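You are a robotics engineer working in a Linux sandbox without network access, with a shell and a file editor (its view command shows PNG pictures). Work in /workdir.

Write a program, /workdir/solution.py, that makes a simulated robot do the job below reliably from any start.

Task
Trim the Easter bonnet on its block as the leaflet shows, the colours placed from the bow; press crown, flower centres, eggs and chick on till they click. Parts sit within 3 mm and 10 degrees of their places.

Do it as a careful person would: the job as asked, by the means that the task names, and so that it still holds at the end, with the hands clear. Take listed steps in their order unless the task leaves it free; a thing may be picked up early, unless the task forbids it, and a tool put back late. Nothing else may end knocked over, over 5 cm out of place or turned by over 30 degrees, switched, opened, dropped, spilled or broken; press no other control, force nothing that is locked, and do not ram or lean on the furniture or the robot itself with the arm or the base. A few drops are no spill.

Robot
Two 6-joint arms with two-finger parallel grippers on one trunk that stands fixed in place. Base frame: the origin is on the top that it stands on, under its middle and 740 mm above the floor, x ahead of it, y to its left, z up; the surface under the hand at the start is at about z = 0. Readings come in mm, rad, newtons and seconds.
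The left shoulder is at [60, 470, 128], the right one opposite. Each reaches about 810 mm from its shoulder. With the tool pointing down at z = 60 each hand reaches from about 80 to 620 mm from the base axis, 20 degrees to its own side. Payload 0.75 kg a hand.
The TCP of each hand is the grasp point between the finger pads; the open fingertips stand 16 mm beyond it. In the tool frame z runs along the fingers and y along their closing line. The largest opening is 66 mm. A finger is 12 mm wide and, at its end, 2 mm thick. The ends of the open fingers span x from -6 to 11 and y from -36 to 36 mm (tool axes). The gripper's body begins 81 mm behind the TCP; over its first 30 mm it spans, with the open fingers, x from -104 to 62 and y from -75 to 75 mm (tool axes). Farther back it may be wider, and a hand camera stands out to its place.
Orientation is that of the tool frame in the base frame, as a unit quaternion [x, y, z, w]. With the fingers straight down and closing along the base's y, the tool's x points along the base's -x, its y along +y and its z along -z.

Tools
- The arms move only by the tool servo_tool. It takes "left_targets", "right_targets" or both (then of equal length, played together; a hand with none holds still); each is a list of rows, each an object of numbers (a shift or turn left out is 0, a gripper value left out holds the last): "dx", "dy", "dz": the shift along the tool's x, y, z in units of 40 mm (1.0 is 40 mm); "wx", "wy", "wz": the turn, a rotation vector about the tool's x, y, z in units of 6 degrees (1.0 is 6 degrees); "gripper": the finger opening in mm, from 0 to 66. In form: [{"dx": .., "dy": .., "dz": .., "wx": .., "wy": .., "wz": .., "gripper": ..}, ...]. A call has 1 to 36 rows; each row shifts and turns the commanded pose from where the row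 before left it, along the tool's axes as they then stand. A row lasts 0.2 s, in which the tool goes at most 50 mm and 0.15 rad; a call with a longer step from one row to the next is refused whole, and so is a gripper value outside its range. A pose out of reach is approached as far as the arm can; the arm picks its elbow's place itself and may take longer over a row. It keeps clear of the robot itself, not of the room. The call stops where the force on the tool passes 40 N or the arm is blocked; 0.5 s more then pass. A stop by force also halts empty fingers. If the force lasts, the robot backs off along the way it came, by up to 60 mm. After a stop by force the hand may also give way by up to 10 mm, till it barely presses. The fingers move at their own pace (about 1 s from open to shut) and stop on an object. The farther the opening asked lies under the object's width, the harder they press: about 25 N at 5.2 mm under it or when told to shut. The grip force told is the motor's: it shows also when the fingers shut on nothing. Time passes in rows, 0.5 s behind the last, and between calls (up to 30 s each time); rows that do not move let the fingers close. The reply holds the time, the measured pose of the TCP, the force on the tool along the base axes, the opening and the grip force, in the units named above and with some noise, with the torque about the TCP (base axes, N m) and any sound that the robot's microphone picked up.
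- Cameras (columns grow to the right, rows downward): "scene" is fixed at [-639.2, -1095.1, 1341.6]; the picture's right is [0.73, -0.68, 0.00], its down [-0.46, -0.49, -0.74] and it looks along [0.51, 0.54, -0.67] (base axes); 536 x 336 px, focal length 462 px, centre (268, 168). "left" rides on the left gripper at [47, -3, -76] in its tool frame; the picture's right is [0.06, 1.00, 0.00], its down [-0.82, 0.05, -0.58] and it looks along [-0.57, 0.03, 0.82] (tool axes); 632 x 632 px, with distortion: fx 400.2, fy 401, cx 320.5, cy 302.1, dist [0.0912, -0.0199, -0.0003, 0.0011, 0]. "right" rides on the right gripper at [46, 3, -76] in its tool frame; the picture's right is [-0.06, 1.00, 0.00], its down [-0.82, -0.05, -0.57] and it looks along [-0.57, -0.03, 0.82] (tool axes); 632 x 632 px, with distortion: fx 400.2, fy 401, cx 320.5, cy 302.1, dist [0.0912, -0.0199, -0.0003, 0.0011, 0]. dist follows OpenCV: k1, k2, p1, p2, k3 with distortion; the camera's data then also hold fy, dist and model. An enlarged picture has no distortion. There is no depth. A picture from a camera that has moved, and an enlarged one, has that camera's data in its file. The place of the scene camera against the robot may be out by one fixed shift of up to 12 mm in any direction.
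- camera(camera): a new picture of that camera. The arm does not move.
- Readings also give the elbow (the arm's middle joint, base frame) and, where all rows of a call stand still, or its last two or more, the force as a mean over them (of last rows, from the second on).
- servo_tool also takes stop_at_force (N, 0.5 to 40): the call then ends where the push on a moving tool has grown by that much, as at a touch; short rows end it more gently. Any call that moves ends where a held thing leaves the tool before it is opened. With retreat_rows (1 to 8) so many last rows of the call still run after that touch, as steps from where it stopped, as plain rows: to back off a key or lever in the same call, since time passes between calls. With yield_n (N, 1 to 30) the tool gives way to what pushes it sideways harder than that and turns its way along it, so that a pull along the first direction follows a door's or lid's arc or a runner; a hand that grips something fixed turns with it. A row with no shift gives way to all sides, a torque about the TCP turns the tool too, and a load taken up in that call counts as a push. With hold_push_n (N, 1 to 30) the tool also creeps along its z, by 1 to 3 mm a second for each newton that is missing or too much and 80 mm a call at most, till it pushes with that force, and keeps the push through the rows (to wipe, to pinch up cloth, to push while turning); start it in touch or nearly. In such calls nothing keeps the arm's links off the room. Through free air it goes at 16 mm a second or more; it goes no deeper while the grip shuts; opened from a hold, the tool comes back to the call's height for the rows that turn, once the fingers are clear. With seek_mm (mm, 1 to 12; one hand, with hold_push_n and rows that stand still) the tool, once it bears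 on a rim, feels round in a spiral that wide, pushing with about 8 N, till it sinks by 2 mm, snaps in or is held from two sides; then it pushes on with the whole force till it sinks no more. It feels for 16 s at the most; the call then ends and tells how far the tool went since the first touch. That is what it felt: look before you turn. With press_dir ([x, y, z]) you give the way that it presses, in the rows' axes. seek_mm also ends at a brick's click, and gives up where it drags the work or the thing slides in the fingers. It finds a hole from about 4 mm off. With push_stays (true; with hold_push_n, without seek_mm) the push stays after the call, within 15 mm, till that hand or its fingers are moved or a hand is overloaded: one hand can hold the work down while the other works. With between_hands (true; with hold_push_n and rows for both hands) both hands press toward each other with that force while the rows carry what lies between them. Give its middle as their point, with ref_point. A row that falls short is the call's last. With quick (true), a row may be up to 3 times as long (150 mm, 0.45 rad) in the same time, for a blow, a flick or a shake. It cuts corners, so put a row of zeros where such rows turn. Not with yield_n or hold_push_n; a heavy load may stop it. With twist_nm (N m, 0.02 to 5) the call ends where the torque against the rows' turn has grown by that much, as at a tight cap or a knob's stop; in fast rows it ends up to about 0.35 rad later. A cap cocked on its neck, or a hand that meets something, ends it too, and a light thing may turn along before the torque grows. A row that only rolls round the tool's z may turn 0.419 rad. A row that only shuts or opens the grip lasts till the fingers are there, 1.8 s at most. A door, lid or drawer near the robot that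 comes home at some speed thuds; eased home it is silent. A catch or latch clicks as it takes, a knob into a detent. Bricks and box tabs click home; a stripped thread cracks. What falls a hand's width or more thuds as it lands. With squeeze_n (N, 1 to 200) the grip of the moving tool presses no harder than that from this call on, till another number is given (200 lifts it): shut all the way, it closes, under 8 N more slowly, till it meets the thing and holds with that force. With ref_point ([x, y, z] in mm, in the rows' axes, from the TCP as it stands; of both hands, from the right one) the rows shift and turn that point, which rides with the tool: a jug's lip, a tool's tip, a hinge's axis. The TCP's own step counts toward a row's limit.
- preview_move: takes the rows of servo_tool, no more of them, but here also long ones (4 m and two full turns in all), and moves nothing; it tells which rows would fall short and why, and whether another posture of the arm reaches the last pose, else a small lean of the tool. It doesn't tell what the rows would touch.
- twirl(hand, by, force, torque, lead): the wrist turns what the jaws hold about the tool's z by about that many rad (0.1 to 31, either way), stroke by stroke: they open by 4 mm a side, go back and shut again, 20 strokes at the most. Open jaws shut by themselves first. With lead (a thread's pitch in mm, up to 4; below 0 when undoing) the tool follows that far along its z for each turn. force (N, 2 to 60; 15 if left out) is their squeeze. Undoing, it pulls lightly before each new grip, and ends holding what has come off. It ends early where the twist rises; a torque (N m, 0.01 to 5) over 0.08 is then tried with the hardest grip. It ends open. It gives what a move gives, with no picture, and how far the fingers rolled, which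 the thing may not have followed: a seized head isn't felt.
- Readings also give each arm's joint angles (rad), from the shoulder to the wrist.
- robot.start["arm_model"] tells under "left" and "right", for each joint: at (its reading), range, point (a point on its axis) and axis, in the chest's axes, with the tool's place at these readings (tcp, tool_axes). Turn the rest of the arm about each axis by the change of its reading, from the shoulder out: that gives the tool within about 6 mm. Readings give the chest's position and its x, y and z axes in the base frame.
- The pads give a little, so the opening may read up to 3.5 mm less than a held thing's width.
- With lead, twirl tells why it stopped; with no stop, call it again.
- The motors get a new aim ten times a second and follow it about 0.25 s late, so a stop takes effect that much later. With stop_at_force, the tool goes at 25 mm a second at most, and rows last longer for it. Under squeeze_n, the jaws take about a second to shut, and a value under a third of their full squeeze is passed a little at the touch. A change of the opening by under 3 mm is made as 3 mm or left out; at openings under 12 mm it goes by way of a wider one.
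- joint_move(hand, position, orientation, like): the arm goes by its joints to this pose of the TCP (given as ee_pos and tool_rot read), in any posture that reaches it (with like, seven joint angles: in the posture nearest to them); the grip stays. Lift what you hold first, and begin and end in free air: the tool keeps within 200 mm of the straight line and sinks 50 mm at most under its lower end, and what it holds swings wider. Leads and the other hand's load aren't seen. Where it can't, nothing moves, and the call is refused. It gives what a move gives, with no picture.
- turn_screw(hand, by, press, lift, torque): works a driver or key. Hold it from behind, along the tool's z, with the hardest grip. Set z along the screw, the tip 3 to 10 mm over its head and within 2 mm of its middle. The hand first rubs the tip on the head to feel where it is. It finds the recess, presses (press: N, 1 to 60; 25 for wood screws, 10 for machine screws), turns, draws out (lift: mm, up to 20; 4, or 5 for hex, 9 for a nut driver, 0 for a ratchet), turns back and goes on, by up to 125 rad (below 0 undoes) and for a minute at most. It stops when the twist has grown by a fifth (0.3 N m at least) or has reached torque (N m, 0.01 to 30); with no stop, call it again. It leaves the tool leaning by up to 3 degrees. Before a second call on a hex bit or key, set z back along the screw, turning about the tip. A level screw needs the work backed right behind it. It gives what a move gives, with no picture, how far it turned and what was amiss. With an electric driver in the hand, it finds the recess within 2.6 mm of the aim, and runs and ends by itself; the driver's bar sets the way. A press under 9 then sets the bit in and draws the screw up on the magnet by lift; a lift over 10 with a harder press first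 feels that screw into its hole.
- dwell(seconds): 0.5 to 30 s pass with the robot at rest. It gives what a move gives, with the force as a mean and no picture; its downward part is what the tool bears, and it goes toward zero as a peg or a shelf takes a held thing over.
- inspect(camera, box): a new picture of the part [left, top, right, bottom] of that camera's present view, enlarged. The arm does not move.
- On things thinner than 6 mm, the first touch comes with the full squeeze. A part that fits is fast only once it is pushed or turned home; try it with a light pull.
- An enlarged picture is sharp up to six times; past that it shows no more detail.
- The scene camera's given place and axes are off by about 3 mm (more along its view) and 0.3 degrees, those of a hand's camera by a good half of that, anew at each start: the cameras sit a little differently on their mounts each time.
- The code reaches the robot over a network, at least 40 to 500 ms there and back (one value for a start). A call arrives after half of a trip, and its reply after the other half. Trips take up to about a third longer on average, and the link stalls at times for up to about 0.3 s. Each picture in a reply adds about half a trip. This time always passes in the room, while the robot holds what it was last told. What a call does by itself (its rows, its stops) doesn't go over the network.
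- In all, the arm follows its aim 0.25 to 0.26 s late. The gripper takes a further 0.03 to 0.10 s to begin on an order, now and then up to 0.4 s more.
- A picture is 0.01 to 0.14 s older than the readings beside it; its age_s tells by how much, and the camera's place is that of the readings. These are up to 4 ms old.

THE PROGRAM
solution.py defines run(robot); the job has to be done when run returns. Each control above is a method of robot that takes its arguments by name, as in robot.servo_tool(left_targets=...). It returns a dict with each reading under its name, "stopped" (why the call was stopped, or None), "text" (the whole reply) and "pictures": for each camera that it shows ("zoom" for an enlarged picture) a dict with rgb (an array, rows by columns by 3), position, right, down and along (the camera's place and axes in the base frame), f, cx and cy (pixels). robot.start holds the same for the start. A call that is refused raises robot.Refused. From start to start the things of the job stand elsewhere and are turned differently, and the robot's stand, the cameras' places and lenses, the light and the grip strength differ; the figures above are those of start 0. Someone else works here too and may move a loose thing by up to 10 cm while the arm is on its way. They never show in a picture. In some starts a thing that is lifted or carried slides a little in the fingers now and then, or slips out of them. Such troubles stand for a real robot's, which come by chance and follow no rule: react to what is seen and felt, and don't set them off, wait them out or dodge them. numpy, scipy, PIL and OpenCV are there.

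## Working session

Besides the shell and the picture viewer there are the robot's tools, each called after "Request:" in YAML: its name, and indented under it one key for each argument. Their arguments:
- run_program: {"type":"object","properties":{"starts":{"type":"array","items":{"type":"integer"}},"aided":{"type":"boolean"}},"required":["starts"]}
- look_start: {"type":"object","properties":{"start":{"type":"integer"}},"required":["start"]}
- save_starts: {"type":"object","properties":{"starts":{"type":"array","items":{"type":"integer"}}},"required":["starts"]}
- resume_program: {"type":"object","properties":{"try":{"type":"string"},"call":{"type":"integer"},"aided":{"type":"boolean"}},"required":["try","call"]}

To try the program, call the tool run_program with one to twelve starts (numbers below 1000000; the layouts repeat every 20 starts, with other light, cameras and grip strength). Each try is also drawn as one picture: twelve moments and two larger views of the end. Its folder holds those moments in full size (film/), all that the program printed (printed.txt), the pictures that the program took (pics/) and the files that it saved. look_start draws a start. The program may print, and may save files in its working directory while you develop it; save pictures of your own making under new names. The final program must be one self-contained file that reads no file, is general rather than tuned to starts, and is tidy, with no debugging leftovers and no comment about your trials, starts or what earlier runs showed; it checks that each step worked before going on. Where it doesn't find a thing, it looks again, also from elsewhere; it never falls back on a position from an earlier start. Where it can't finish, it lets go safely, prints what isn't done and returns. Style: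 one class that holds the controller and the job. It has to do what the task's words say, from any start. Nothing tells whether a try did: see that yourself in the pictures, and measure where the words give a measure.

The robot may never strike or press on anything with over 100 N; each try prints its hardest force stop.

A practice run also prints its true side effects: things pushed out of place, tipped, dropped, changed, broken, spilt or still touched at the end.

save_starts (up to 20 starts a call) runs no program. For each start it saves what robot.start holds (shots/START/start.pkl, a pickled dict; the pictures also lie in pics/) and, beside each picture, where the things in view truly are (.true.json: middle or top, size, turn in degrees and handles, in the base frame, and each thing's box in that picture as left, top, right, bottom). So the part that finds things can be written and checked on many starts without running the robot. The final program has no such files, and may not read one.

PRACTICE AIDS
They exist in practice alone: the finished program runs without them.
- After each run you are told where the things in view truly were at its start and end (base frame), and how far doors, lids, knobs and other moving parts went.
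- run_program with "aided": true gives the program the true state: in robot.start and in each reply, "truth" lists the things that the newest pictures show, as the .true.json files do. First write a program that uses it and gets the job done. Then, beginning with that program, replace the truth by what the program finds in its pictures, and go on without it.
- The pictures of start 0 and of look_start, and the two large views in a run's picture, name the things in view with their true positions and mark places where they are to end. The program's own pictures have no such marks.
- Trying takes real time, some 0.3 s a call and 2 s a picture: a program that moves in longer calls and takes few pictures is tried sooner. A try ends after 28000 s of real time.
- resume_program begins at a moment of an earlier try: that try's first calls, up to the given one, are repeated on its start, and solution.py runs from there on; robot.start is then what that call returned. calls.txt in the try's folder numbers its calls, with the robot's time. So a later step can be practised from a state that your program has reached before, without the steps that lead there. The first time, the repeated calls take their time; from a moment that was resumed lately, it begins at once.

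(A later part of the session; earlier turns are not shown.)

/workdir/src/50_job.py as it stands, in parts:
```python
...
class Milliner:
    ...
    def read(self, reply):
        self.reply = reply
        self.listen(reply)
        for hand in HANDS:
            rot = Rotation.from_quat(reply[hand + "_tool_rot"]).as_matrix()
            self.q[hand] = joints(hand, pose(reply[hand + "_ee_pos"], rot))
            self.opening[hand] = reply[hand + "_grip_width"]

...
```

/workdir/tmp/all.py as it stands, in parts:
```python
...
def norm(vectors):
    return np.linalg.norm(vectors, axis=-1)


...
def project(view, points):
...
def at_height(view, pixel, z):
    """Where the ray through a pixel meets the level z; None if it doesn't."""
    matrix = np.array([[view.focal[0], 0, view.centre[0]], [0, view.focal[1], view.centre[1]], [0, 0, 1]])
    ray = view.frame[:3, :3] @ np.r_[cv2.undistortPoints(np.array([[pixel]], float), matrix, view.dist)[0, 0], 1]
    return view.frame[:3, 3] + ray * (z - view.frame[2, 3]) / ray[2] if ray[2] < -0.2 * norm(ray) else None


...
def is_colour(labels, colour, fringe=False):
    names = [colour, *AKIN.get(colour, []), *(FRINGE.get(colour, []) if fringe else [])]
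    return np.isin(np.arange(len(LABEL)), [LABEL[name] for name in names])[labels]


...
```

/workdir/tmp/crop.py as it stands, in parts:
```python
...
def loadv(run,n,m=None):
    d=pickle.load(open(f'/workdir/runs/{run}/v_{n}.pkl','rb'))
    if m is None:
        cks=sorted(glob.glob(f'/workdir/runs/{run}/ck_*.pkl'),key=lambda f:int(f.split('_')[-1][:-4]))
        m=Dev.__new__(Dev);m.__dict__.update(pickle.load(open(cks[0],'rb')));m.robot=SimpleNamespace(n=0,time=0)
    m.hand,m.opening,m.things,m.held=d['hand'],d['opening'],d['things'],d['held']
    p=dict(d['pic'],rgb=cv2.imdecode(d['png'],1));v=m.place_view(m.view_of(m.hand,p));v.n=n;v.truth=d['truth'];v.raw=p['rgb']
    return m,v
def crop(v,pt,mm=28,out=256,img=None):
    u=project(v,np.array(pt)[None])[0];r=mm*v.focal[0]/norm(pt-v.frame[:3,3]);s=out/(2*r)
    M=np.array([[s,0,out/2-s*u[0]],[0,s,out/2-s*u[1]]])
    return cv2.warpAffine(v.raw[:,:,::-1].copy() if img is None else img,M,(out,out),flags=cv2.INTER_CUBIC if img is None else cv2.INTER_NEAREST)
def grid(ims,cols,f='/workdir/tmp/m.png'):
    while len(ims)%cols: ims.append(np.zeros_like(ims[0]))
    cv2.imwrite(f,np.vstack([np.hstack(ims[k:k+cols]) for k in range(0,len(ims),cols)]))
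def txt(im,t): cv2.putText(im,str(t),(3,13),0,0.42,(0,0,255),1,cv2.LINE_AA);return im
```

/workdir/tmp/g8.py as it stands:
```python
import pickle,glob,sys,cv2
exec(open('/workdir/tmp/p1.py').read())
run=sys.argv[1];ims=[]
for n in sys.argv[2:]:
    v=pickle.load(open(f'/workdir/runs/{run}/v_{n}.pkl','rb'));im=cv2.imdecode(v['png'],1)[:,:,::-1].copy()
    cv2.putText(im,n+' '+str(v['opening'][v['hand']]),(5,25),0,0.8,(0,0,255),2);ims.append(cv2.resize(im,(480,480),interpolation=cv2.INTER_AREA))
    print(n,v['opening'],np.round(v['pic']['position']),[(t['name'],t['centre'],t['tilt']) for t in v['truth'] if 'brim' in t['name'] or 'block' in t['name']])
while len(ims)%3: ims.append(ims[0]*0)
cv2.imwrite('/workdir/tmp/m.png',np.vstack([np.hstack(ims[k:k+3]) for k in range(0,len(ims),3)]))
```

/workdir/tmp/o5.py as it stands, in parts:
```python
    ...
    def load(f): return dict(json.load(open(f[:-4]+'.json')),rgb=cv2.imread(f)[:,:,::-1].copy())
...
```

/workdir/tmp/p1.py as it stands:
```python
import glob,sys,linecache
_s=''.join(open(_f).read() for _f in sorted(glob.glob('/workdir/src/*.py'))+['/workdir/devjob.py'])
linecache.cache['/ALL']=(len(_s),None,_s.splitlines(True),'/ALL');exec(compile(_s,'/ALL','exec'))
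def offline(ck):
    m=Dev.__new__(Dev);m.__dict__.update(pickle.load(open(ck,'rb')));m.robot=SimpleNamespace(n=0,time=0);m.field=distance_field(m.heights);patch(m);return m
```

```bash
cd /workdir; cat tmp/crop.py; ls runs/065_start1 | grep "^d_1[01]" | tr '\n' ' '; sed -n 1,200p src/35_detect.py
```

```text
__name__='x';exec(open('/workdir/tmp/lay.py').read())
def loadv(run,n,m=None):
    d=pickle.load(open(f'/workdir/runs/{run}/v_{n}.pkl','rb'))
    if m is None:
        cks=sorted(glob.glob(f'/workdir/runs/{run}/ck_*.pkl'),key=lambda f:int(f.split('_')[-1][:-4]))
        m=Dev.__new__(Dev);m.__dict__.update(pickle.load(open(cks[0],'rb')));m.robot=SimpleNamespace(n=0,time=0)
    m.hand,m.opening,m.things,m.held=d['hand'],d['opening'],d['things'],d['held']
    p=dict(d['pic'],rgb=cv2.imdecode(d['png'],1));v=m.place_view(m.view_of(m.hand,p));v.n=n;v.truth=d['truth'];v.raw=p['rgb']
    return m,v
def crop(v,pt,mm=28,out=256,img=None):
    u=project(v,np.array(pt)[None])[0];r=mm*v.focal[0]/norm(pt-v.frame[:3,3]);s=out/(2*r)
    M=np.array([[s,0,out/2-s*u[0]],[0,s,out/2-s*u[1]]])
    return cv2.warpAffine(v.raw[:,:,::-1].copy() if img is None else img,M,(out,out),flags=cv2.INTER_CUBIC if img is None else cv2.INTER_NEAREST)
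def grid(ims,cols,f='/workdir/tmp/m.png'):
    while len(ims)%cols: ims.append(np.zeros_like(ims[0]))
    cv2.imwrite(f,np.vstack([np.hstack(ims[k:k+cols]) for k in range(0,len(ims),cols)]))
def txt(im,t): cv2.putText(im,str(t),(3,13),0,0.42,(0,0,255),1,cv2.LINE_AA);return im
d_1002.jpg d_1017.jpg d_102.jpg d_1023.jpg d_1026.jpg d_1029.jpg d_1032.jpg d_1035.jpg d_1043.jpg d_1058.jpg d_1062.jpg d_1065.jpg d_1068.jpg d_107.jpg d_1070.jpg d_1073.jpg d_1082.jpg d_1085.jpg d_1088.jpg d_1092.jpg d_1096.jpg d_1099.jpg d_110.jpg d_1102.jpg d_1105.jpg d_1107.jpg d_1111.jpg d_1115.jpg d_1119.jpg d_112.jpg d_1122.jpg d_1129.jpg d_1131.jpg d_1134.jpg d_1137.jpg d_1141.jpg d_1144.jpg d_1147.jpg d_1149.jpg d_115.jpg d_1153.jpg d_1156.jpg d_1159.jpg d_1161.jpg d_1164.jpg d_1174.jpg d_1180.jpg d_1182.jpg d_1184.jpg d_1186.jpg d_1190.jpg d_1193.jpg d_1197.jpg # ---------------------------------------------------------------- finding things

COUNT = {("block", "wood"): 1, ("brim", "straw"): 1, ("crown", "straw"): 1, ("band", "lilac"): 1, ("nest", "brown"): 1,
         ("leaf", "green"): 3, ("large", "pink"): 1, ("large", "lilac"): 1, ("large", "purple"): 1,
         ("small", "purple"): 1, ("small", "white"): 1, ("small", "pink"): 1, ("centre", "gold"): 3,
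         ("chick", "gold"): 1, ("egg", "blue"): 1, ("egg", "orange"): 1, ("egg", "lime"): 1}
ROLLING = ("egg", "centre", "chick")
WORK_AREA = (np.array([150., 100.]), 800.)
LOST, ROUGH, SURE = range(3)    # how well a thing's pose is known


def part(sort, frame, known):
    """A thing of the job; step is the leaflet's step that it is in place for, sweeps how often it has been searched for."""
    return SimpleNamespace(sort=sort, kind=sort[0], frame=frame, known=known, step=None, sweeps=0)


def middle(kind, frame):
    return frame[..., :3, 3] + frame[..., :3, 2] * SHAPES[kind].height / 2


def standing(place, yaw):
    return pose(place, spin(2, yaw))


def levels(kind, frame):
    """Heights of the points all over the part."""
    return carry(frame, np.vstack(SHAPES[kind].solids[None]))[..., 2]


def rested(kind, place, yaw, tip, twist=0.):
    """The part twisted, tipped toward the heading yaw, and set down with its middle over the place."""
    rot = spin(2, yaw) @ spin(1, tip) @ spin(2, twist)
    frame = pose(place - rot[..., 2] * SHAPES[kind].height / 2, rot)
    return shifted(frame, UP * (place[2] - levels(kind, frame).min(-1))[..., None])


def stances(kind, place, tumbled):
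    """The ways in which the part may rest at that place: as it is laid out, or after a fall."""
    period = SHAPES[kind].period if kind != "brim" else 0
    twists = np.arange(6) * period / 6 if period else np.zeros(1)
    frames = [*standing(place, twists), *(rested(kind, place, np.arange(16) * np.pi / 8, np.pi / 2) if kind in ROLLING else [])]
    if tumbled and kind != "block":
        frames += [] if kind in ("brim", "band") else [*rested(kind, place, twists, np.pi)]
        for tip in {"brim": (12, 24), "band": (12, 25, 45, 65, 90)}.get(kind, (25, 50, 75, 100, 130, 155)):
            frames += [*rested(kind, place, np.arange(12)[:, None] * np.pi / 6, tip * DEG, twists[::3]).reshape(-1, 4, 4)]
    return frames


def silhouette(view, form, frame):
    mask = np.zeros(view.label.shape, np.uint8)
    for solid in form.solids[None]:
        hull = cv2.convexHull(np.float32(np.clip(project(view, carry(frame, solid)), -4000, 4000)))
        cv2.fillConvexPoly(mask, np.int32(hull * 16), 1, shift=4)
    return mask


def hide(view, form, frame, margin=2):
    """Mark what this shape covers in the picture as not to be seen."""
    if (frame[:3, 3] - view.frame[:3, 3]) @ view.frame[:3, 2] > form.radius / 2:
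        view.label[cv2.dilate(silhouette(view, form, frame), np.ones((2 * margin + 1,) * 2)) > 0] = LABEL["dark"]


def toward_bow(view, frame):
    """The brim's pose, turned to where the picture shows its red bow; None if it doesn't."""
    arcs = np.stack([circle(radius, 5, 360) for radius in range(80, 90, 2)])
    red = np.mean(labels_at(view, project(view, carry(frame, arcs))) == LABEL["red"], 0)
    windows = np.array([np.roll(red, -k) for k in range(-9, 10)])
    best = windows.sum(0).argmax()
    if windows[:, best].sum() > 4:
        return frame @ pose(rot=spin(2, (best + np.average(range(-9, 10), weights=windows[:, best])) * DEG))


def toward_beak(view, frame):
    """The chick upright, turned about its head to where the picture shows its beak and eyes; and how clearly it does."""
    turned = pose(carry(frame, HEAD[None])[0], spin(2, np.arange(360) * DEG)) @ pose(-HEAD)
    head, beak, eyes = (np.log(colours_at(view, project(view, carry(turned, points))) + 8)
                        for points in (HEAD[None] + UP * 8, BEAK, EYES))
    red = beak - np.median(head, 0)
    front = np.sum(turned[:, :3, 0] * unit(view.frame[:3, 3] - carry(frame, HEAD[None])), 1)
    score = np.mean(red[..., 0] - red[..., 1], 1) + 0.2 * np.mean(np.median(head[..., 0]) - eyes[..., 0], 1)
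    score = np.mean([np.roll(score, k) for k in range(-3, 4)], 0) * np.clip(1 + 3 * front, 0, 1)
    return turned[score.argmax()], score.max()


def belied(view, frame):
    """Whether the end of a flower centre that faces the camera has a bore where none belongs, or none where one does."""
    along = unit(view.frame[:3, 3] - frame[:3, 3]) @ frame[:3, 2]
    z = SHAPES["centre"].height * (along > 0)
    rings = carry(frame, np.array([circle(1.2, z, 12), circle(4.3, z, 12)]))
    inner, outer = np.median(colours_at(view, project(view, rings))[..., 0], 1)
    return abs(along) > 0.4 and (inner < 0.75 * outer) == (along > 0)


def trimmed(brim, things):
    """The shape of the brim with the flowers and eggs among these things on it, and with the pins that still show."""
    solids = {None: RIM.solids[None], "red": SHAPES["brim"].solids["red"], "darker": []}
    frames = [inv(brim.frame) @ thing.frame for thing in things]
    for thing, frame in zip(things, frames):
        if thing.kind in (*CUPS, "egg"):
            solids.setdefault(thing.sort[1], []).extend(carry(frame, solid) for solid in SHAPES[thing.kind].solids[None])
    capped = [frame[:2, 3] for thing, frame in zip(things, frames) if thing.kind in (*ROLLING, "small")]
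    pins = SHAPES["brim"].solids["darker"] + [pin(0, 41, DECK + CROWN_PIN_TOP, 0)] * any(thing.kind == "crown" for thing in things)
    solids["darker"] = [solid for solid in pins if all(norm(solid[0, :2] - place) > 10 for place in capped)]
    return shape({tint: group for tint, group in solids.items() if group}, [], 95., 54.)


def brim_turn(views, form, frame):
    """How far the brim of that shape is turned from that pose, by where the pictures show the colours of all that is on it."""
    turns, score = np.arange(-45, 46) * DEG / 3, 0
    marks = {tint: np.vstack(solids) for tint, solids in form.solids.items() if tint not in (None, "darker", "red")}
    marks = {tint: points[::len(points) // 150] for tint, points in marks.items()}
    marks["red"] = np.array([[83.2 + x, y, 6] for x in (-2, 0, 2) for y in range(-9, 10, 2)])
    for place in (solid[:12, :2].mean(0) for solid in form.solids.get("darker", [])):
        colour = "green" if round((heading(place) / DEG - 20) / 60) % 2 else "brown"
        if norm(place) > 1:
            marks[colour] = np.vstack([*marks.get(colour, []), lathe([(1.2, z) for z in range(4, 18, 3)], 4, place)])
    for view in views:
        for colour, points in marks.items():
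            labels = labels_at(view, project(view, carry(frame @ pose(rot=spin(2, turns)), points)))
            right, hidden = is_colour(labels, colour), labels == LABEL["dark"]
            score = score + np.sum(right + hidden * right.sum() / (np.sum(~hidden) + 1), 1)
    return turns[np.argmax(np.convolve(np.pad(score, 2, "edge"), [1, 2, 3, 2, 1], "valid") - 300 * np.abs(turns))]


def judge(views, sort, found, form=None):
    """Add how much of the fitted part shows, has its colour, and has bare table around it; and one figure for all that."""
    form, labels, within, around = form or SHAPES[sort[0]], [], [], []
    for view in views:
        points, normals = outline(view, form.solids[None], found.frame)
        pixels = project(view, carry(found.frame, points))
        labels.append(view.label[silhouette(view, form, found.frame) > 0])
        within.append(labels_at(view, pixels - 3 * normals))
        around.append(labels_at(view, pixels + 4 * normals))
    labels, within, around = map(np.concatenate, (labels, within, around))
    found.sort, found.view = sort, views[0]
    found.shown = np.sum(within != LABEL["dark"]) / (len(within) + 1)
    found.filled = is_colour(labels, sort[1], True).sum() / (np.sum(labels != LABEL["dark"]) + 1)
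    found.bare = np.sum(around == LABEL["table"]) / (np.sum(around != LABEL["dark"]) + 1)
    found.quality = found.share * found.filled
    return found


def slack_of(kind, frame, tumbled=False):
    """How far the pose of a resting part is free to differ from the one assumed."""
    if tumbled and kind != "block":
        return np.r_[20, 20, 12, [0.15 if tilt(frame) > 0.1 or kind != "brim" else 0.03] * 2, 0.3]
    return np.r_[20, 20, 6 if kind in ROLLING else 1, [0.15 if tilt(frame) > 0.1 else 0.01] * 2, 0.3]


def examine(views, sort, place, around, doubt=0., tumbled=False):
    """The best fit of this sort of part within about around mm of the place. Doubt (0 to 1) is that in the camera's pose."""
    (kind, colour), form = sort, SHAPES[sort[0]]
    scores, frames = map(np.array, zip(*(search(view, form, colour, stances(kind, place, tumbled), around) for view in views)))
    places, misses = meeting(views, middle(kind, frames))
    scores, frames = scores.mean(0) - 0.02 * misses, shifted(frames[0], places - middle(kind, frames[0]))
    best = None
    for k in np.argsort(-scores)[:5 * len(views) if tumbled else 3 if kind in ROLLING else 1]:
        if scores[k] < max(0.4 if tumbled else 0.45, scores.max() - 0.12):
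            break
        slack = slack_of(kind, frames[k], tumbled) + doubt * np.array([0, 0, 30, 0.08, 0.08, 0])
        size = form.radius * views[0].focal[0] / norm(frames[k, :3, 3] - views[0].frame[:3, 3])
        coarse = [size * 0.3 * doubt + 8, size * 0.15 * doubt + 8] if doubt > 0.5 else [max(4, size / 6)] * tumbled
        found = fit(views, form, colour, frames[k], slack, [*coarse, max(4, size / 8), 4, 2.5, 2])
        if kind == "brim" and (frame := toward_bow(views[0], found.frame)) is not None:
            found = fit(views, form, colour, frame, slack, (5, 3, 2, 2))
        judge(views, sort, found)
        found.quality += 0.5 * (scores[k] - scores.max())
        found.quality -= 0.15 * sum(belied(view, found.frame) for view in views if kind == "centre" and len(views) > 1)
        if best is None or found.quality > best.quality:
            best = found
    return best


def spot(view, sorts, doubt=0., tumbled=False, bonnet=None):
    """All parts of these sorts that the picture shows on the table, or on the bonnet if its place is given."""
    results, bare = [], cv2.integral(np.uint8(view.label == LABEL["table"]))
    for colour in dict.fromkeys(sort[1] for sort in sorts):
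        mask = np.uint8(view.label == LABEL[colour] if colour == "lime" else is_colour(view.label, colour))
        for _ in range(3):
            mask = cv2.morphologyEx(cv2.morphologyEx(mask, cv2.MORPH_CLOSE, np.ones((3, 3))), cv2.MORPH_OPEN, np.ones((3, 3)))
            count, blobs, stats, centres = cv2.connectedComponentsWithStats(mask)
            for k in range(1, count):
                left, top = np.maximum(stats[k, :2] - stats[k, 2:4].max(), 0)
                right, bottom = np.minimum(stats[k, :2] + stats[k, 2:4] + stats[k, 2:4].max(), view.size)
                on_table = bare[bottom, right] - bare[top, right] - bare[bottom, left] + bare[top, left] > stats[k, 4] / 2
                fits = []
                for sort, level in ((sort, level) for sort in sorts for level in (0, BLOCK_TOP + 6)):
                    form = SHAPES[sort[0]]
                    place = at_height(view, centres[k], level + min(form.radius, form.height / 2))
                    if sort[1] != colour or stats[k, 4] <= 30 or place is None or norm(place[:2] - WORK_AREA[0]) > WORK_AREA[1]:
                        continue
                    if not (bonnet is not None and norm((place - bonnet)[:2]) < 100 if level else on_table):
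                        continue
                    distance = norm(place - view.frame[:3, 3])
                    fill = stats[k, 4] * (distance / view.focal[0]) ** 2 / (np.pi * form.radius ** 2)
                    if distance < 650 and view.frame[2, 3] > 0.45 * distance and 0.2 < fill < 5:
                        fits.append(examine([view], sort, np.r_[place[:2], level], form.radius * 1.2, doubt, tumbled))
                best = max(filter(None, fits), key=lambda found: found.quality, default=None)
                if best and best.quality > 0.35 and best.shown > 0.3:
                    results.append(best)
```

```bash
cd /workdir; cat > tmp/n1.py <<'E'
exec(open('/workdir/tmp/crop.py').read())
run=sys.argv[1];ims=[]
for n in sys.argv[2:]:
    m,v=loadv(run,int(n));t=[t for t in v.truth if 'nest' in t['name']][0]
    th=[t for t in v.things if t.kind=='nest'][0]
    # locate via brown pixels near truth
    pt=np.array(t['centre']);u=project(v,pt[None])[0]
    ys,xs=np.nonzero(is_colour(v.label,'brown'));d=np.hypot(xs-u[0],ys-u[1]);r=35*400/norm(pt-v.frame[:3,3])
    c=np.array([xs[d<r].mean(),ys[d<r].mean()]);p=at_height(v,c,pt[2])
    ims.append(txt(crop(v,p,32,300),f"{n} tilt{t['tilt']}"))
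grid(ims,4)
E
python tmp/n1.py 065_start1 1058 1062 1068 1082 1085 1102 1105 1131 1134 1144 1147 1149 1153 1159 1174 1180
```

```text
Traceback (most recent call last):
  File "/workdir/tmp/n1.py", line 5, in <module>
    th=[t for t in v.things if t.kind=='nest'][0]
                   ^^^^^^^^
AttributeError: 'types.SimpleNamespace' object has no attribute 'things'
```

View /workdir/tmp/m.png

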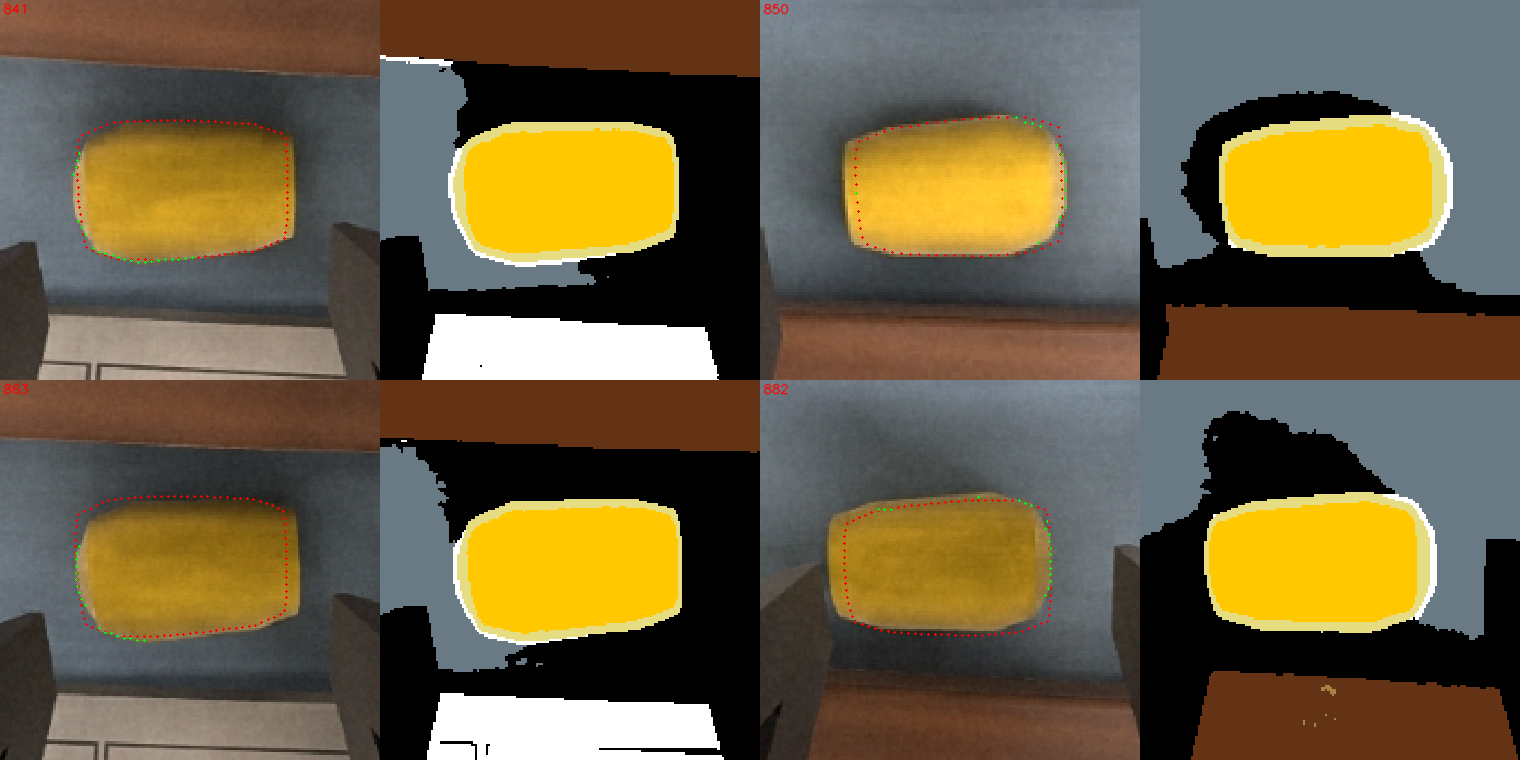

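```bash
cd /workdir; sed -i '/th=\[t for t in v.things/d' tmp/n1.py; python tmp/n1.py 065_start1 1058 1062 1068 1082 1085 1102 1105 1131 1134 1144 1147 1149 1153 1159 1174 1180
```

```text
(no output)
```

View /workdir/tmp/m.png

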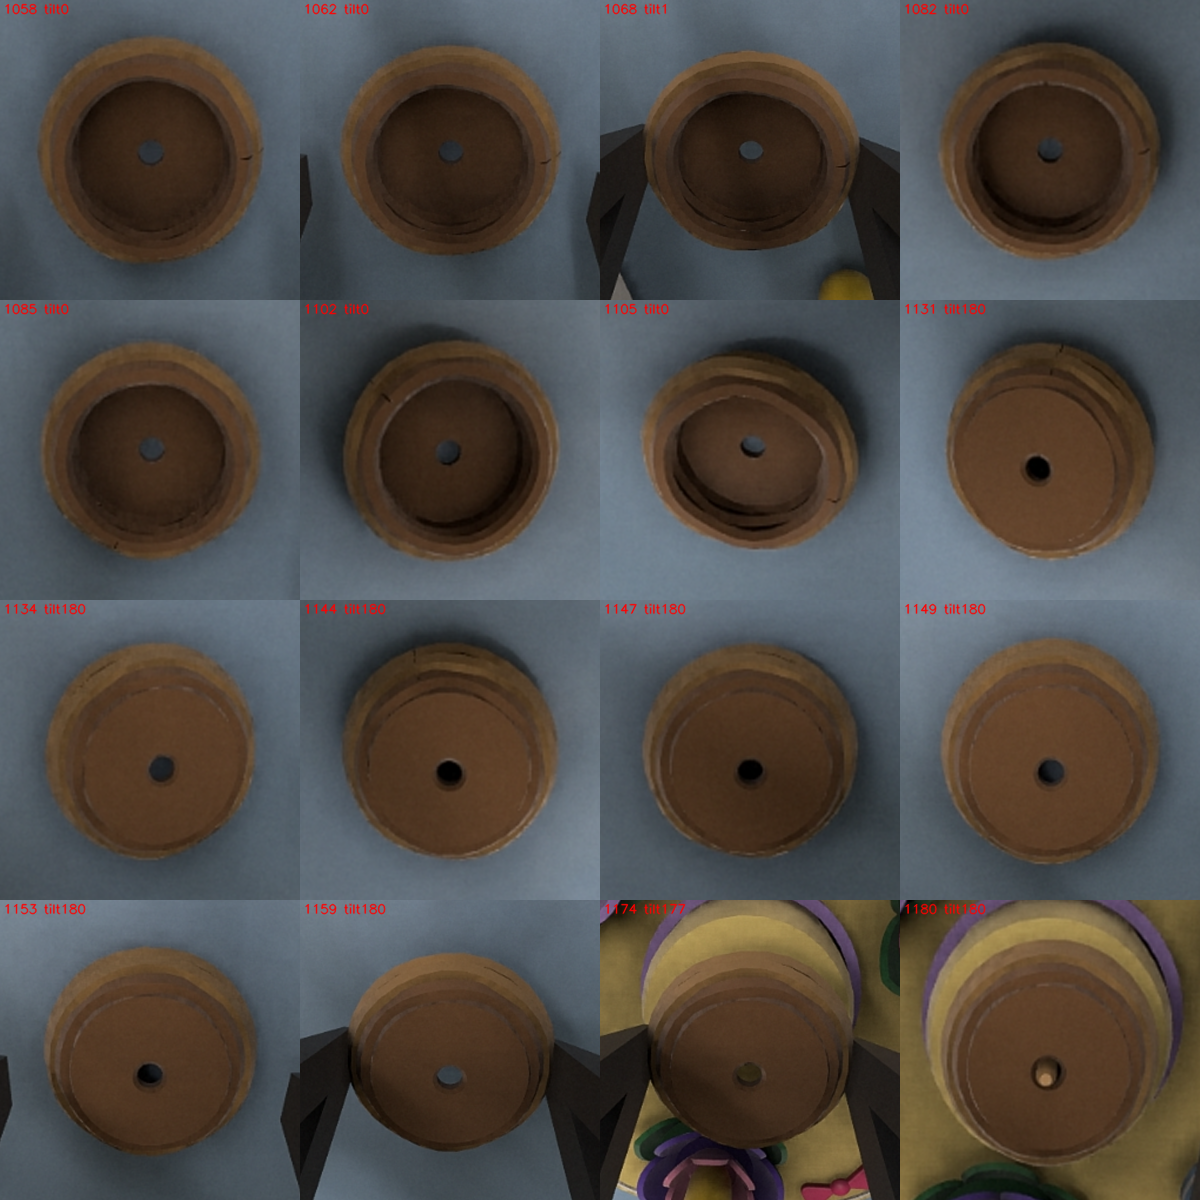

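```bash
cd /workdir; cat > tmp/n2.py <<'E'
exec(open('/workdir/tmp/crop.py').read())
import re
names={'nest':'nest','leaf':'lea','large':'large','small':'small','centre':'centre','egg':'egg','chick':'chick','band':'band','crown':'crown'}
from collections import Counter
tot=Counter();bad=Counter()
for run in sorted(glob.glob('/workdir/runs/0[56]*_start*')):
    for l in open(run+'/printed.txt'):
        mm=re.match(r"\[(\d+) \d+s .\] inspect \('(\w+)', '(\w+)'\) (\S+) (\S+) (\S+) \[(.*)\] (\d+)",l)
        if not mm: continue
        n,kind=int(mm[1]),mm[2]
        if kind not in names or float(mm[6])<0.35: continue
        try: d=pickle.load(open(f'{run}/v_{n}.pkl','rb'))
        except Exception: continue
        if not d['truth']: continue
        p=np.array([float(x) for x in mm[7].split()])
        c=[t for t in d['truth'] if names[kind] in t['name'] and 'leaflet' not in t['name']]
        if not c: continue
        t=min(c,key=lambda t:norm(p-t['centre']))
        if norm(p-t['centre'])>25: continue
        tot[kind]+=1
        if abs(t.get('tilt',0)-int(mm[8]))>40: bad[kind]+=1;print(run[-12:],n,kind,mm[3],mm[6],mm[8],t.get('tilt'),p.round())
print(tot,bad)
E
python tmp/n2.py; python tmp/g8.py 065_start1 1433 1476 1488 1502 1515 1529
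```

```text
/050_start19 164 band lilac 0.81 180 0 [242. 140.   6.]
/050_start19 193 band lilac 0.8 180 0 [170.  75.   5.]
/050_start19 222 band lilac 0.82 180 0 [185.  76.   5.]
/050_start19 248 band lilac 0.82 180 0 [186.  76.   6.]
/050_start19 273 band lilac 0.81 180 0 [185.  77.   6.]
/050_start19 302 band lilac 0.82 180 0 [185.  76.   6.]
s/050_start4 900 egg blue 0.41 170 0 [ 392. -165.    9.]
s/053_start4 112 small white 0.35 170 0 [136.  76.  28.]
s/058_start1 858 large pink 0.46 177 0 [215.  12.  20.]
/058_start13 749 centre gold 0.36 6 87 [491.  44.  26.]
s/058_start3 1157 egg blue 0.41 170 0 [467. 258.  10.]
s/058_start9 1117 nest brown 0.83 179 0 [426. 181.   8.]
s/065_start1 1085 nest brown 0.92 178 0 [470. 155.   9.]
s/065_start1 1105 nest brown 0.84 180 0 [471. 155.   9.]
s/065_start1 1147 nest brown 0.76 4 180 [431. 282.   4.]
s/065_start1 1450 chick gold 0.41 27 110 [298.   3.  62.]
s/065_start8 904 egg blue 0.38 166 0 [470. 466.  12.]
Counter({'chick': 87, 'leaf': 72, 'centre': 63, 'large': 62, 'small': 43, 'egg': 42, 'band': 11, 'nest': 6, 'crown': 3}) Counter({'band': 6, 'nest': 4, 'egg': 3, 'small': 1, 'large': 1, 'centre': 1, 'chick': 1})
1433 {'left': 65.5, 'right': 28.3} [331.  24. 193.] [('wooden hat block', [334.0, 22.0, 34.0], 0), ('bonnet brim', [334.0, 23.0, 53.0], 0)]
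1476 {'left': 65.5, 'right': 65.5} [271.  27. 202.] [('wooden hat block', [347.0, 19.0, 34.0], 0), ('bonnet brim', [348.0, 20.0, 53.0], 0)]
1488 {'left': 65.5, 'right': 66.1} [358. -58. 197.] [('wooden hat block', [347.0, 20.0, 34.0], 0), ('bonnet brim', [348.0, 20.0, 53.0], 0)]
1502 {'left': 66.1, 'right': 66.1} [311. -67. 197.] [('wooden hat block', [347.0, 20.0, 34.0], 0), ('bonnet brim', [347.0, 20.0, 53.0], 0)]
1515 {'left': 66.1, 'right': 66.1} [357. -57. 196.] [('wooden hat block', [347.0, 20.0, 34.0], 0), ('bonnet brim', [348.0, 21.0, 53.0], 0)]
1529 {'left': 66.1, 'right': 66.1} [311. -66. 195.] [('wooden hat block', [347.0, 20.0, 34.0], 0), ('bonnet brim', [348.0, 21.0, 53.0], 0)]
```

View /workdir/tmp/m.png

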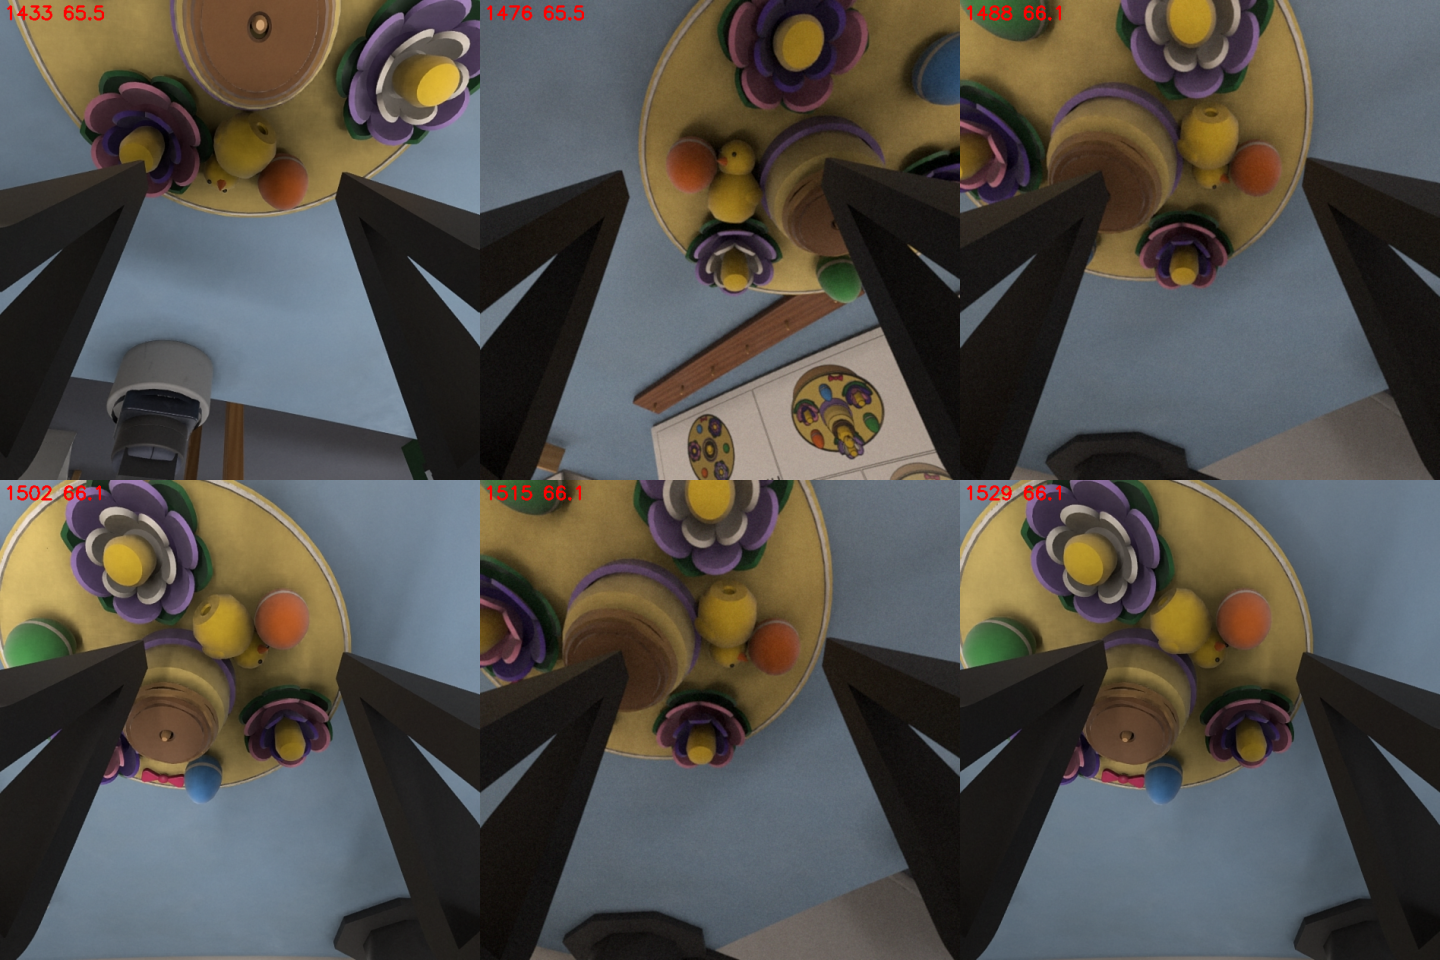

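```bash
cd /workdir; cat src/45_grips.py src/40_space.py
```

```text
# ---------------------------------------------------------------- grips and paths

# Height on the upright part where the pads meet it, how far the fingertips reach past that, and its width there.
GRIPS = {"brim": (11, 6, 47), "crown": (18, 6, 55), "band": (7, 4.5, 62), "nest": (7.5, 4.5, 45), "leaf": (10, 6, 60),
         "large": (13, 4, 51), "small": (16, 3.8, 33), "egg": (13.6, 6, 25.4), "centre": (20, 4, 16), "chick": (15, 5.5, 28)}
NOTCH_GRIPS = {"leaf": (8, 5, 53), "large": (14, 5, 48), "small": (15, 5, 31)}     # for a cup that lies on its face
SOFT = {"leaf": 0.92, "egg": 0.905, "chick": 0.86}    # felt squashes, holes and all: it is pinched to this share of its width
CUPS = ("leaf", "large", "small")
LYING = {"egg": 100 * DEG, "centre": 86 * DEG, "chick": 97 * DEG}    # how far they tilt when they lie on the table
LEANS = np.array([0, 12, -12, 23, -23, 34, -34, 41, -41, 46, -46, 51, -51, 56, -56]) * DEG
MAX_LEAN, SEAT_LEAN, HOVER, WIDEST = 57 * DEG, 25 * DEG, 50., 66.


def upturned(kind, frame):
    return kind in CUPS and tilt(frame) > 115 * DEG


def grips(kind, frame):
    """Poses of the TCP from which the fingers can take the part, and how wide it is between them."""
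    (height, depth, width), axis = GRIPS[kind], frame[:3, 2]
    if upturned(kind, frame):
        ways = [(*frame[:3, :3] @ way, *NOTCH_GRIPS[kind]) for way in circle(1, 0, 12)[1::2]]
    elif kind in CUPS or abs(axis[2]) > 0.8:
        count = 6 if kind in CUPS else 4 if kind == "chick" else 24
        ways = [(*frame[:3, :3] @ way, height, depth, width) for way in circle(1, 0, count)]
    else:
        level, length = np.cross(UP, axis) / norm(axis[:2]), SHAPES[kind].height
        ways = [(*level * side, min(height, 13.6), 4, width) for side in (-1, 1)]
        ways += [(*axis * side, length / 2, 4, length) for side in (-1, 1) if kind in ("egg", "centre")]
    leans = LEANS if kind in ROLLING or tilt(frame) > 0.3 else LEANS[:7]
    ways, lean = np.repeat(ways, len(leans), 0), np.tile(leans, len(ways))
    across, (height, depth, width) = ways[:, :3], ways[:, 3:].T
    rot = spin(2, heading(across) - np.pi / 2) @ spin(0, np.arcsin(np.clip(across[:, 2], -1, 1))) @ downward(0, lean)
    tips = frame[:3, 3] + axis * height[:, None] + rot[..., 2] * depth[:, None]
    tips[:, 2] = np.maximum(tips[:, 2], max(levels(kind, frame).min(), 0) + 1.5 + 4.8 * np.abs(np.sin(lean)))
    return pose(tips - rot @ FINGERTIP, rot), width


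def rides(thing, host):
    """Whether the loose thing lies in or on that cup."""
    off = middle(thing.kind, thing.frame) - middle(host.kind, host.frame)
    return host.kind in CUPS and not thing.step and off[2] > 1 and norm(off[:2]) < SHAPES[host.kind].radius + 4


def tipped(kind, frame, tip, place, yaws):
    """The part brought to that tilt by the shortest way, turned to these headings, and set down at the place."""
    twists = np.arange(6) * np.pi / 3 if upturned(kind, frame) else [heading(frame[2, :3] * [-1, 1, 1])]
    return np.concatenate([rested(kind, place, yaws, tip, twist) for twist in twists])


def variants(kind, frame):
    """The poses in which the part is just as right as in this one."""
    period = SHAPES[kind].period if kind != "brim" and SHAPES[kind].period else np.pi / 12
    return frame @ pose(rot=spin(2, np.arange(round(2 * np.pi / period)) * period))


def most_like(frames, frame):
    return frames[np.argmin(angle_between(frames, frame))]


def astride(width, spare=8):
    return np.minimum(width + spare, WIDEST)


def leeway(hand, q, wall):
    """How far the arm is from its joints' limits, or (at 250 mm to the rad) from the trunk and the wall on the left."""
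    shoulder, way = SHOULDER[hand][:2], np.stack([np.cos(q[..., 0]), np.sin(q[..., 0])], -1)
    elbow = UPPER_ARM[2] * np.sin(q[..., 1])
    wrist = elbow + UPPER_ARM[0] * np.cos(q[..., 1]) + FOREARM * np.sin(q[..., 1] + q[..., 2])
    by_trunk = norm(shoulder + way * np.minimum(-way @ shoulder, wrist)[..., None]) - 75
    by_wall = wall - shoulder[1] - np.maximum(elbow * way[..., 1], wrist * way[..., 1]) - 50
    by_limits = np.minimum(q - JOINT_LOW, JOINT_HIGH - q).min(-1)
    return np.nan_to_num(np.minimum(by_limits, np.minimum(by_trunk, by_wall) / 250), nan=-1)


def lean_of(tools):
    return np.pi - tilt(tools)


def between(start, end, count=9):
    step = gap(end, start)
    return np.array([nudged(start, step * share) for share in np.linspace(0, 1, count)])


def strides(hand, path):
    """How long each step of a joint path is, with turns counted at 330 mm to the rad."""
    tools = links(hand, path)[0]
    return np.maximum(norm(np.diff(tools[:, :3, 3], axis=0)), 330 * angle_between(tools[1:], tools[:-1])) + 1e-6


def part_points(kind):
    """Points all over the part, close enough together that no pin gets between them."""
    form = SHAPES[kind]
    if kind == "brim":
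        return circle(form.radius, 0, 30)
    return lathe([(form.radius * 0.35, 0), (form.radius * 0.7, 0), (form.radius, form.height / 2), (0, form.height)], 10)


# ---------------------------------------------------------------- room to move

CELL, CORNER, CELLS = 2.5, np.array([-300., -900.]), (420, 760)
GRID = CORNER + CELL * np.stack(np.meshgrid(*map(np.arange, CELLS), indexing="ij"), -1)
TIERS = np.array([0, 5, 10, 17, 26, 40, 54, 68, 85, 105, 130, 170, 220, 290, 380, 600])
CLUTTER_HEIGHT, SLAT_HEIGHT, FOOT_HEIGHT, RACK_HEIGHT, RACK_PIN_HEIGHT = 68., 40., 32., 10., 17.
BACK = 480.     # beyond this x, what isn't bare table may be the standing leaflet


def paint(heights, points, height, combine=np.maximum):
    """Raise (or lower) the map to that height within the convex hull of the points."""
    hull = cv2.convexHull(np.float32((points[:, 1::-1] - CORNER[::-1]) / CELL))
    mask = cv2.fillConvexPoly(np.zeros(CELLS, np.uint8), np.int32(hull * 16), 1, shift=4) > 0
    heights[mask] = combine(heights[mask], height)


def smooth(mask, *passes):
    for operation, size in passes:
        mask = cv2.morphologyEx(np.uint8(mask), operation, np.ones(size))
    return mask > 0


def count_colours(views, things):
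    """For each cell, in how many pictures it is bare, brown, anything but bare, behind a part, or wood a little higher up."""
    ground, counts = np.dstack([GRID, np.zeros(CELLS)]), np.zeros((6, *CELLS), np.uint8)
    for view in views:
        sight = ground - view.frame[:3, 3]
        steep = (sight @ view.frame[:3, 2] > 0.6 * norm(sight)) & (view.frame[2, 3] > 0.35 * norm(sight))
        pixels, masked = project(view, ground[steep]), altered(view)
        for thing in things:
            hide(masked, SHAPES[thing.kind], thing.frame, 5)
        plain, labels = labels_at(view, pixels), labels_at(masked, pixels)
        above = labels_at(masked, project(view, ground[steep] + UP * SLAT_HEIGHT / 2))
        page = (labels_at(altered(view, label=view.glare), pixels) == 1) & (ground[steep, 0] > BACK)
        counts[:, steep] += [(plain == LABEL["table"]) & ~page, labels == LABEL["brown"],
                             ~np.isin(labels, [LABEL["table"], LABEL["dark"]]), labels != plain,
                             above == LABEL["wood"], above != LABEL["dark"]]
    return counts


def chart_room(views, things):
    """Height map of all that isn't a part of the job, by where the pictures show bare table; and the y of the left wall."""
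    bare, brown, other, shaded, wood, seen = count_colours(views, things)
    free = smooth((bare > 0.1 * other) | (shaded > 0) & (other == 0), (cv2.MORPH_OPEN, (2, 2)), (cv2.MORPH_CLOSE, (2, 2)))
    slats = smooth((wood > 0.6 * seen) & (wood > 1), (cv2.MORPH_OPEN, (2, 2)), (cv2.MORPH_DILATE, (5, 5)))
    heights = np.where(free, slats * SLAT_HEIGHT, CLUTTER_HEIGHT)
    strips = smooth((brown > 0.5 * other) & ~free, (cv2.MORPH_OPEN, (4, 4)), (cv2.MORPH_CLOSE, (1, 25)))
    count, blobs = cv2.connectedComponents(np.uint8(strips))
    for k in range(1, count):
        centre, sides, angle = cv2.minAreaRect(np.float32(GRID[blobs == k]))
        if 200 < max(sides) < 330 and 25 < min(sides) < 60 and centre[0] > 350:
            rack = standing([*centre, 0], angle * DEG + np.pi / 2 * (sides[1] > sides[0]))
            corners = np.array([[x, y, 0] for x in (-1, 1) for y in (-1, 1)])
            paint(heights, carry(rack, corners * [310 - max(sides) / 2, 28, 0]), RACK_HEIGHT, np.minimum)
            paint(heights, carry(rack, corners * [149, 19, 0]), RACK_HEIGHT)
            for along in np.arange(-2.5, 3) * 51.6:
                paint(heights, carry(rack, circle(1.5, 0, 8, (along, 0))), RACK_PIN_HEIGHT)
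    wall = smooth((heights >= CLUTTER_HEIGHT) & (GRID[..., 0] > BACK), (cv2.MORPH_OPEN, (17, 5)))
    foot = np.min(np.where(wall, GRID[..., 0], 750), 0, keepdims=True)
    beyond = GRID[..., 0] - cv2.morphologyEx(foot, cv2.MORPH_OPEN, np.ones((1, 17)))
    heights = np.where(beyond > -12, np.maximum(heights * (beyond < -5), 1.75 * (beyond + 16)), heights)
    left_wall = GRID[smooth(free, (cv2.MORPH_OPEN, (9, 9)))][:, 1].max()
    heights[GRID[..., 1] > left_wall] = 900
    for shoulder in SHOULDER.values():
        paint(heights, circle(135, 0, at=shoulder), FOOT_HEIGHT, np.minimum)
        paint(heights, circle(115, 0, at=shoulder), 140)    # the robot lets its hand come no nearer to the arm's foot
        paint(heights, circle(62, 0, at=shoulder), 170)
    paint(heights, circle(45, 0), 54)
    paint(heights, circle(22, 0), 900)
    return heights, left_wall


def distance_field(heights):
    """For each tier and cell, how far the nearest thing on the map is; below zero inside of one."""
    field = np.full((len(TIERS), *CELLS), 250, np.float32)
    for k, tier in enumerate(TIERS):
        solid = np.uint8(heights >= max(tier, 1))
        outside, inside = (cv2.distanceTransform(mask, cv2.DIST_L2, 5) for mask in (1 - solid, solid))
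        level = np.maximum(CELL * (outside - inside - 0.5 + solid), np.where(solid, tier - heights, 0))
        for j in range(k, len(TIERS)):
            field[j] = np.minimum(field[j], np.hypot(np.maximum(level, 0), TIERS[j] - tier) if j > k else level)
    return field


def posts_of(thing):
    """Upright cylinders (x, y, radius, top, foot) that hold the thing between them and reach down through the table."""
    form = SHAPES[thing.kind]
    if tilt(thing.frame) > 0.5:
        spine = carry(thing.frame, np.outer([0.3, 0.5, 0.7], UP * form.height))
        return np.array([(x, y, form.radius, levels(thing.kind, thing.frame).max(), -np.inf) for x, y, _ in spine])
    if thing.kind == "brim":
        rows = [(0, 0, 95, SHEET), (0, 0, 23.5, 17.4), (83, 0, 10, 7)]
        rows += [(*solid[-12:, :2].mean(0), 2.5, solid[-1, 2]) for solid in form.solids["darker"]]
    else:
        rows = {"block": [(0, 0, 78, BLOCK_TOP), (0, 0, 21, 67)], "crown": [(0, 0, 27.5, CROWN_TOP), (0, 0, 2.5, CROWN_PIN_TOP)]
                }.get(thing.kind, [(0, 0, form.radius, form.height)])
    rows = np.array(rows, float)
    tops = carry(thing.frame, rows[:, [0, 1, 3]])
    return np.c_[tops[:, :2], rows[:, 2], tops[:, 2] + rows[:, 2] * np.sin(tilt(thing.frame)), np.full(len(rows), -np.inf)]


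def cell_of(points):
    return tuple(np.moveaxis(np.clip(np.rint((points[..., :2] - CORNER) / CELL).astype(int), 0, np.array(CELLS) - 1), -1, 0))


def hand_balls(opening):
    """Balls (x, y, z, radius) in the tool frame that cover the hand, with more to spare the farther back they are."""
    balls = [(0, 0, -130, 50), (0, 0, -200, 55), (-102, 0, -102, 9), (-80, 0, -119, 26)]
    for side in (-1, 1):
        for back in (0, 5, 11, 19, 30, 44):
            section = finger_section(back) + [0, opening / 2, 0]
            points = [*section[1::2], section[1::2].mean(0), *(section[::2] if back < 10 else [])]
            balls += [(x, side * y, z, 0.08 * back) for x, y, z in points]
        balls += [(x, side * (opening / 2 + 20), -52, 18) for x in (-16, 18)]
        balls += [(0, side * 55, -92, 32), (0, side * 18, -92, 32)]
        balls += [(x, side * 10, z, 8) for x, z in ((42, -74), (60, -74), (60, -90))]
        balls += [(x, side * 28, z, 9) for x, z in ((-60, -102), (-81, -102), (-102, -102), (-102, -136))]
    return np.array(balls)


def clearance(room, points, radii=0.):
    """How far sets of balls stay off the things on the map and the posts."""
    row, column = cell_of(points)
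    level = np.interp(points[..., 2], TIERS[:-1], np.arange(len(TIERS) - 1))
    below, above = (room.field[level.astype(int) + k, row, column] for k in (0, 1))
    free = below + (above - below) * (level % 1)
    low, high = points.reshape(-1, 3).min(0) - 60, points.reshape(-1, 3).max(0) + 60
    for x, y, radius, top, foot in room.posts:
        if low[0] - radius < x < high[0] + radius and low[1] - radius < y < high[1] + radius and top > low[2]:
            out = np.hypot(points[..., 0] - x, points[..., 1] - y) - radius
            up = np.maximum(points[..., 2] - top, foot - points[..., 2])
            free = np.minimum(free, np.where((out > 0) & (up > 0), np.hypot(out, up), np.maximum(out, up)))
    return np.min(free - radii, -1)


def leeway_in(room, tools, balls):
    """How far the balls on a tool at these poses stay off all things and the table, which fingertips may come near."""
    if len(tools) > 1000:
        return np.concatenate([leeway_in(room, tools[k:k + 1000], balls) for k in range(0, len(tools), 1000)])
    points = carry(tools, balls[:, :3])
    return np.minimum(clearance(room, points, balls[:, 3]), np.min(points[..., 2] - balls[:, 3] + 5 * (balls[:, 3] < 3), -1))
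```

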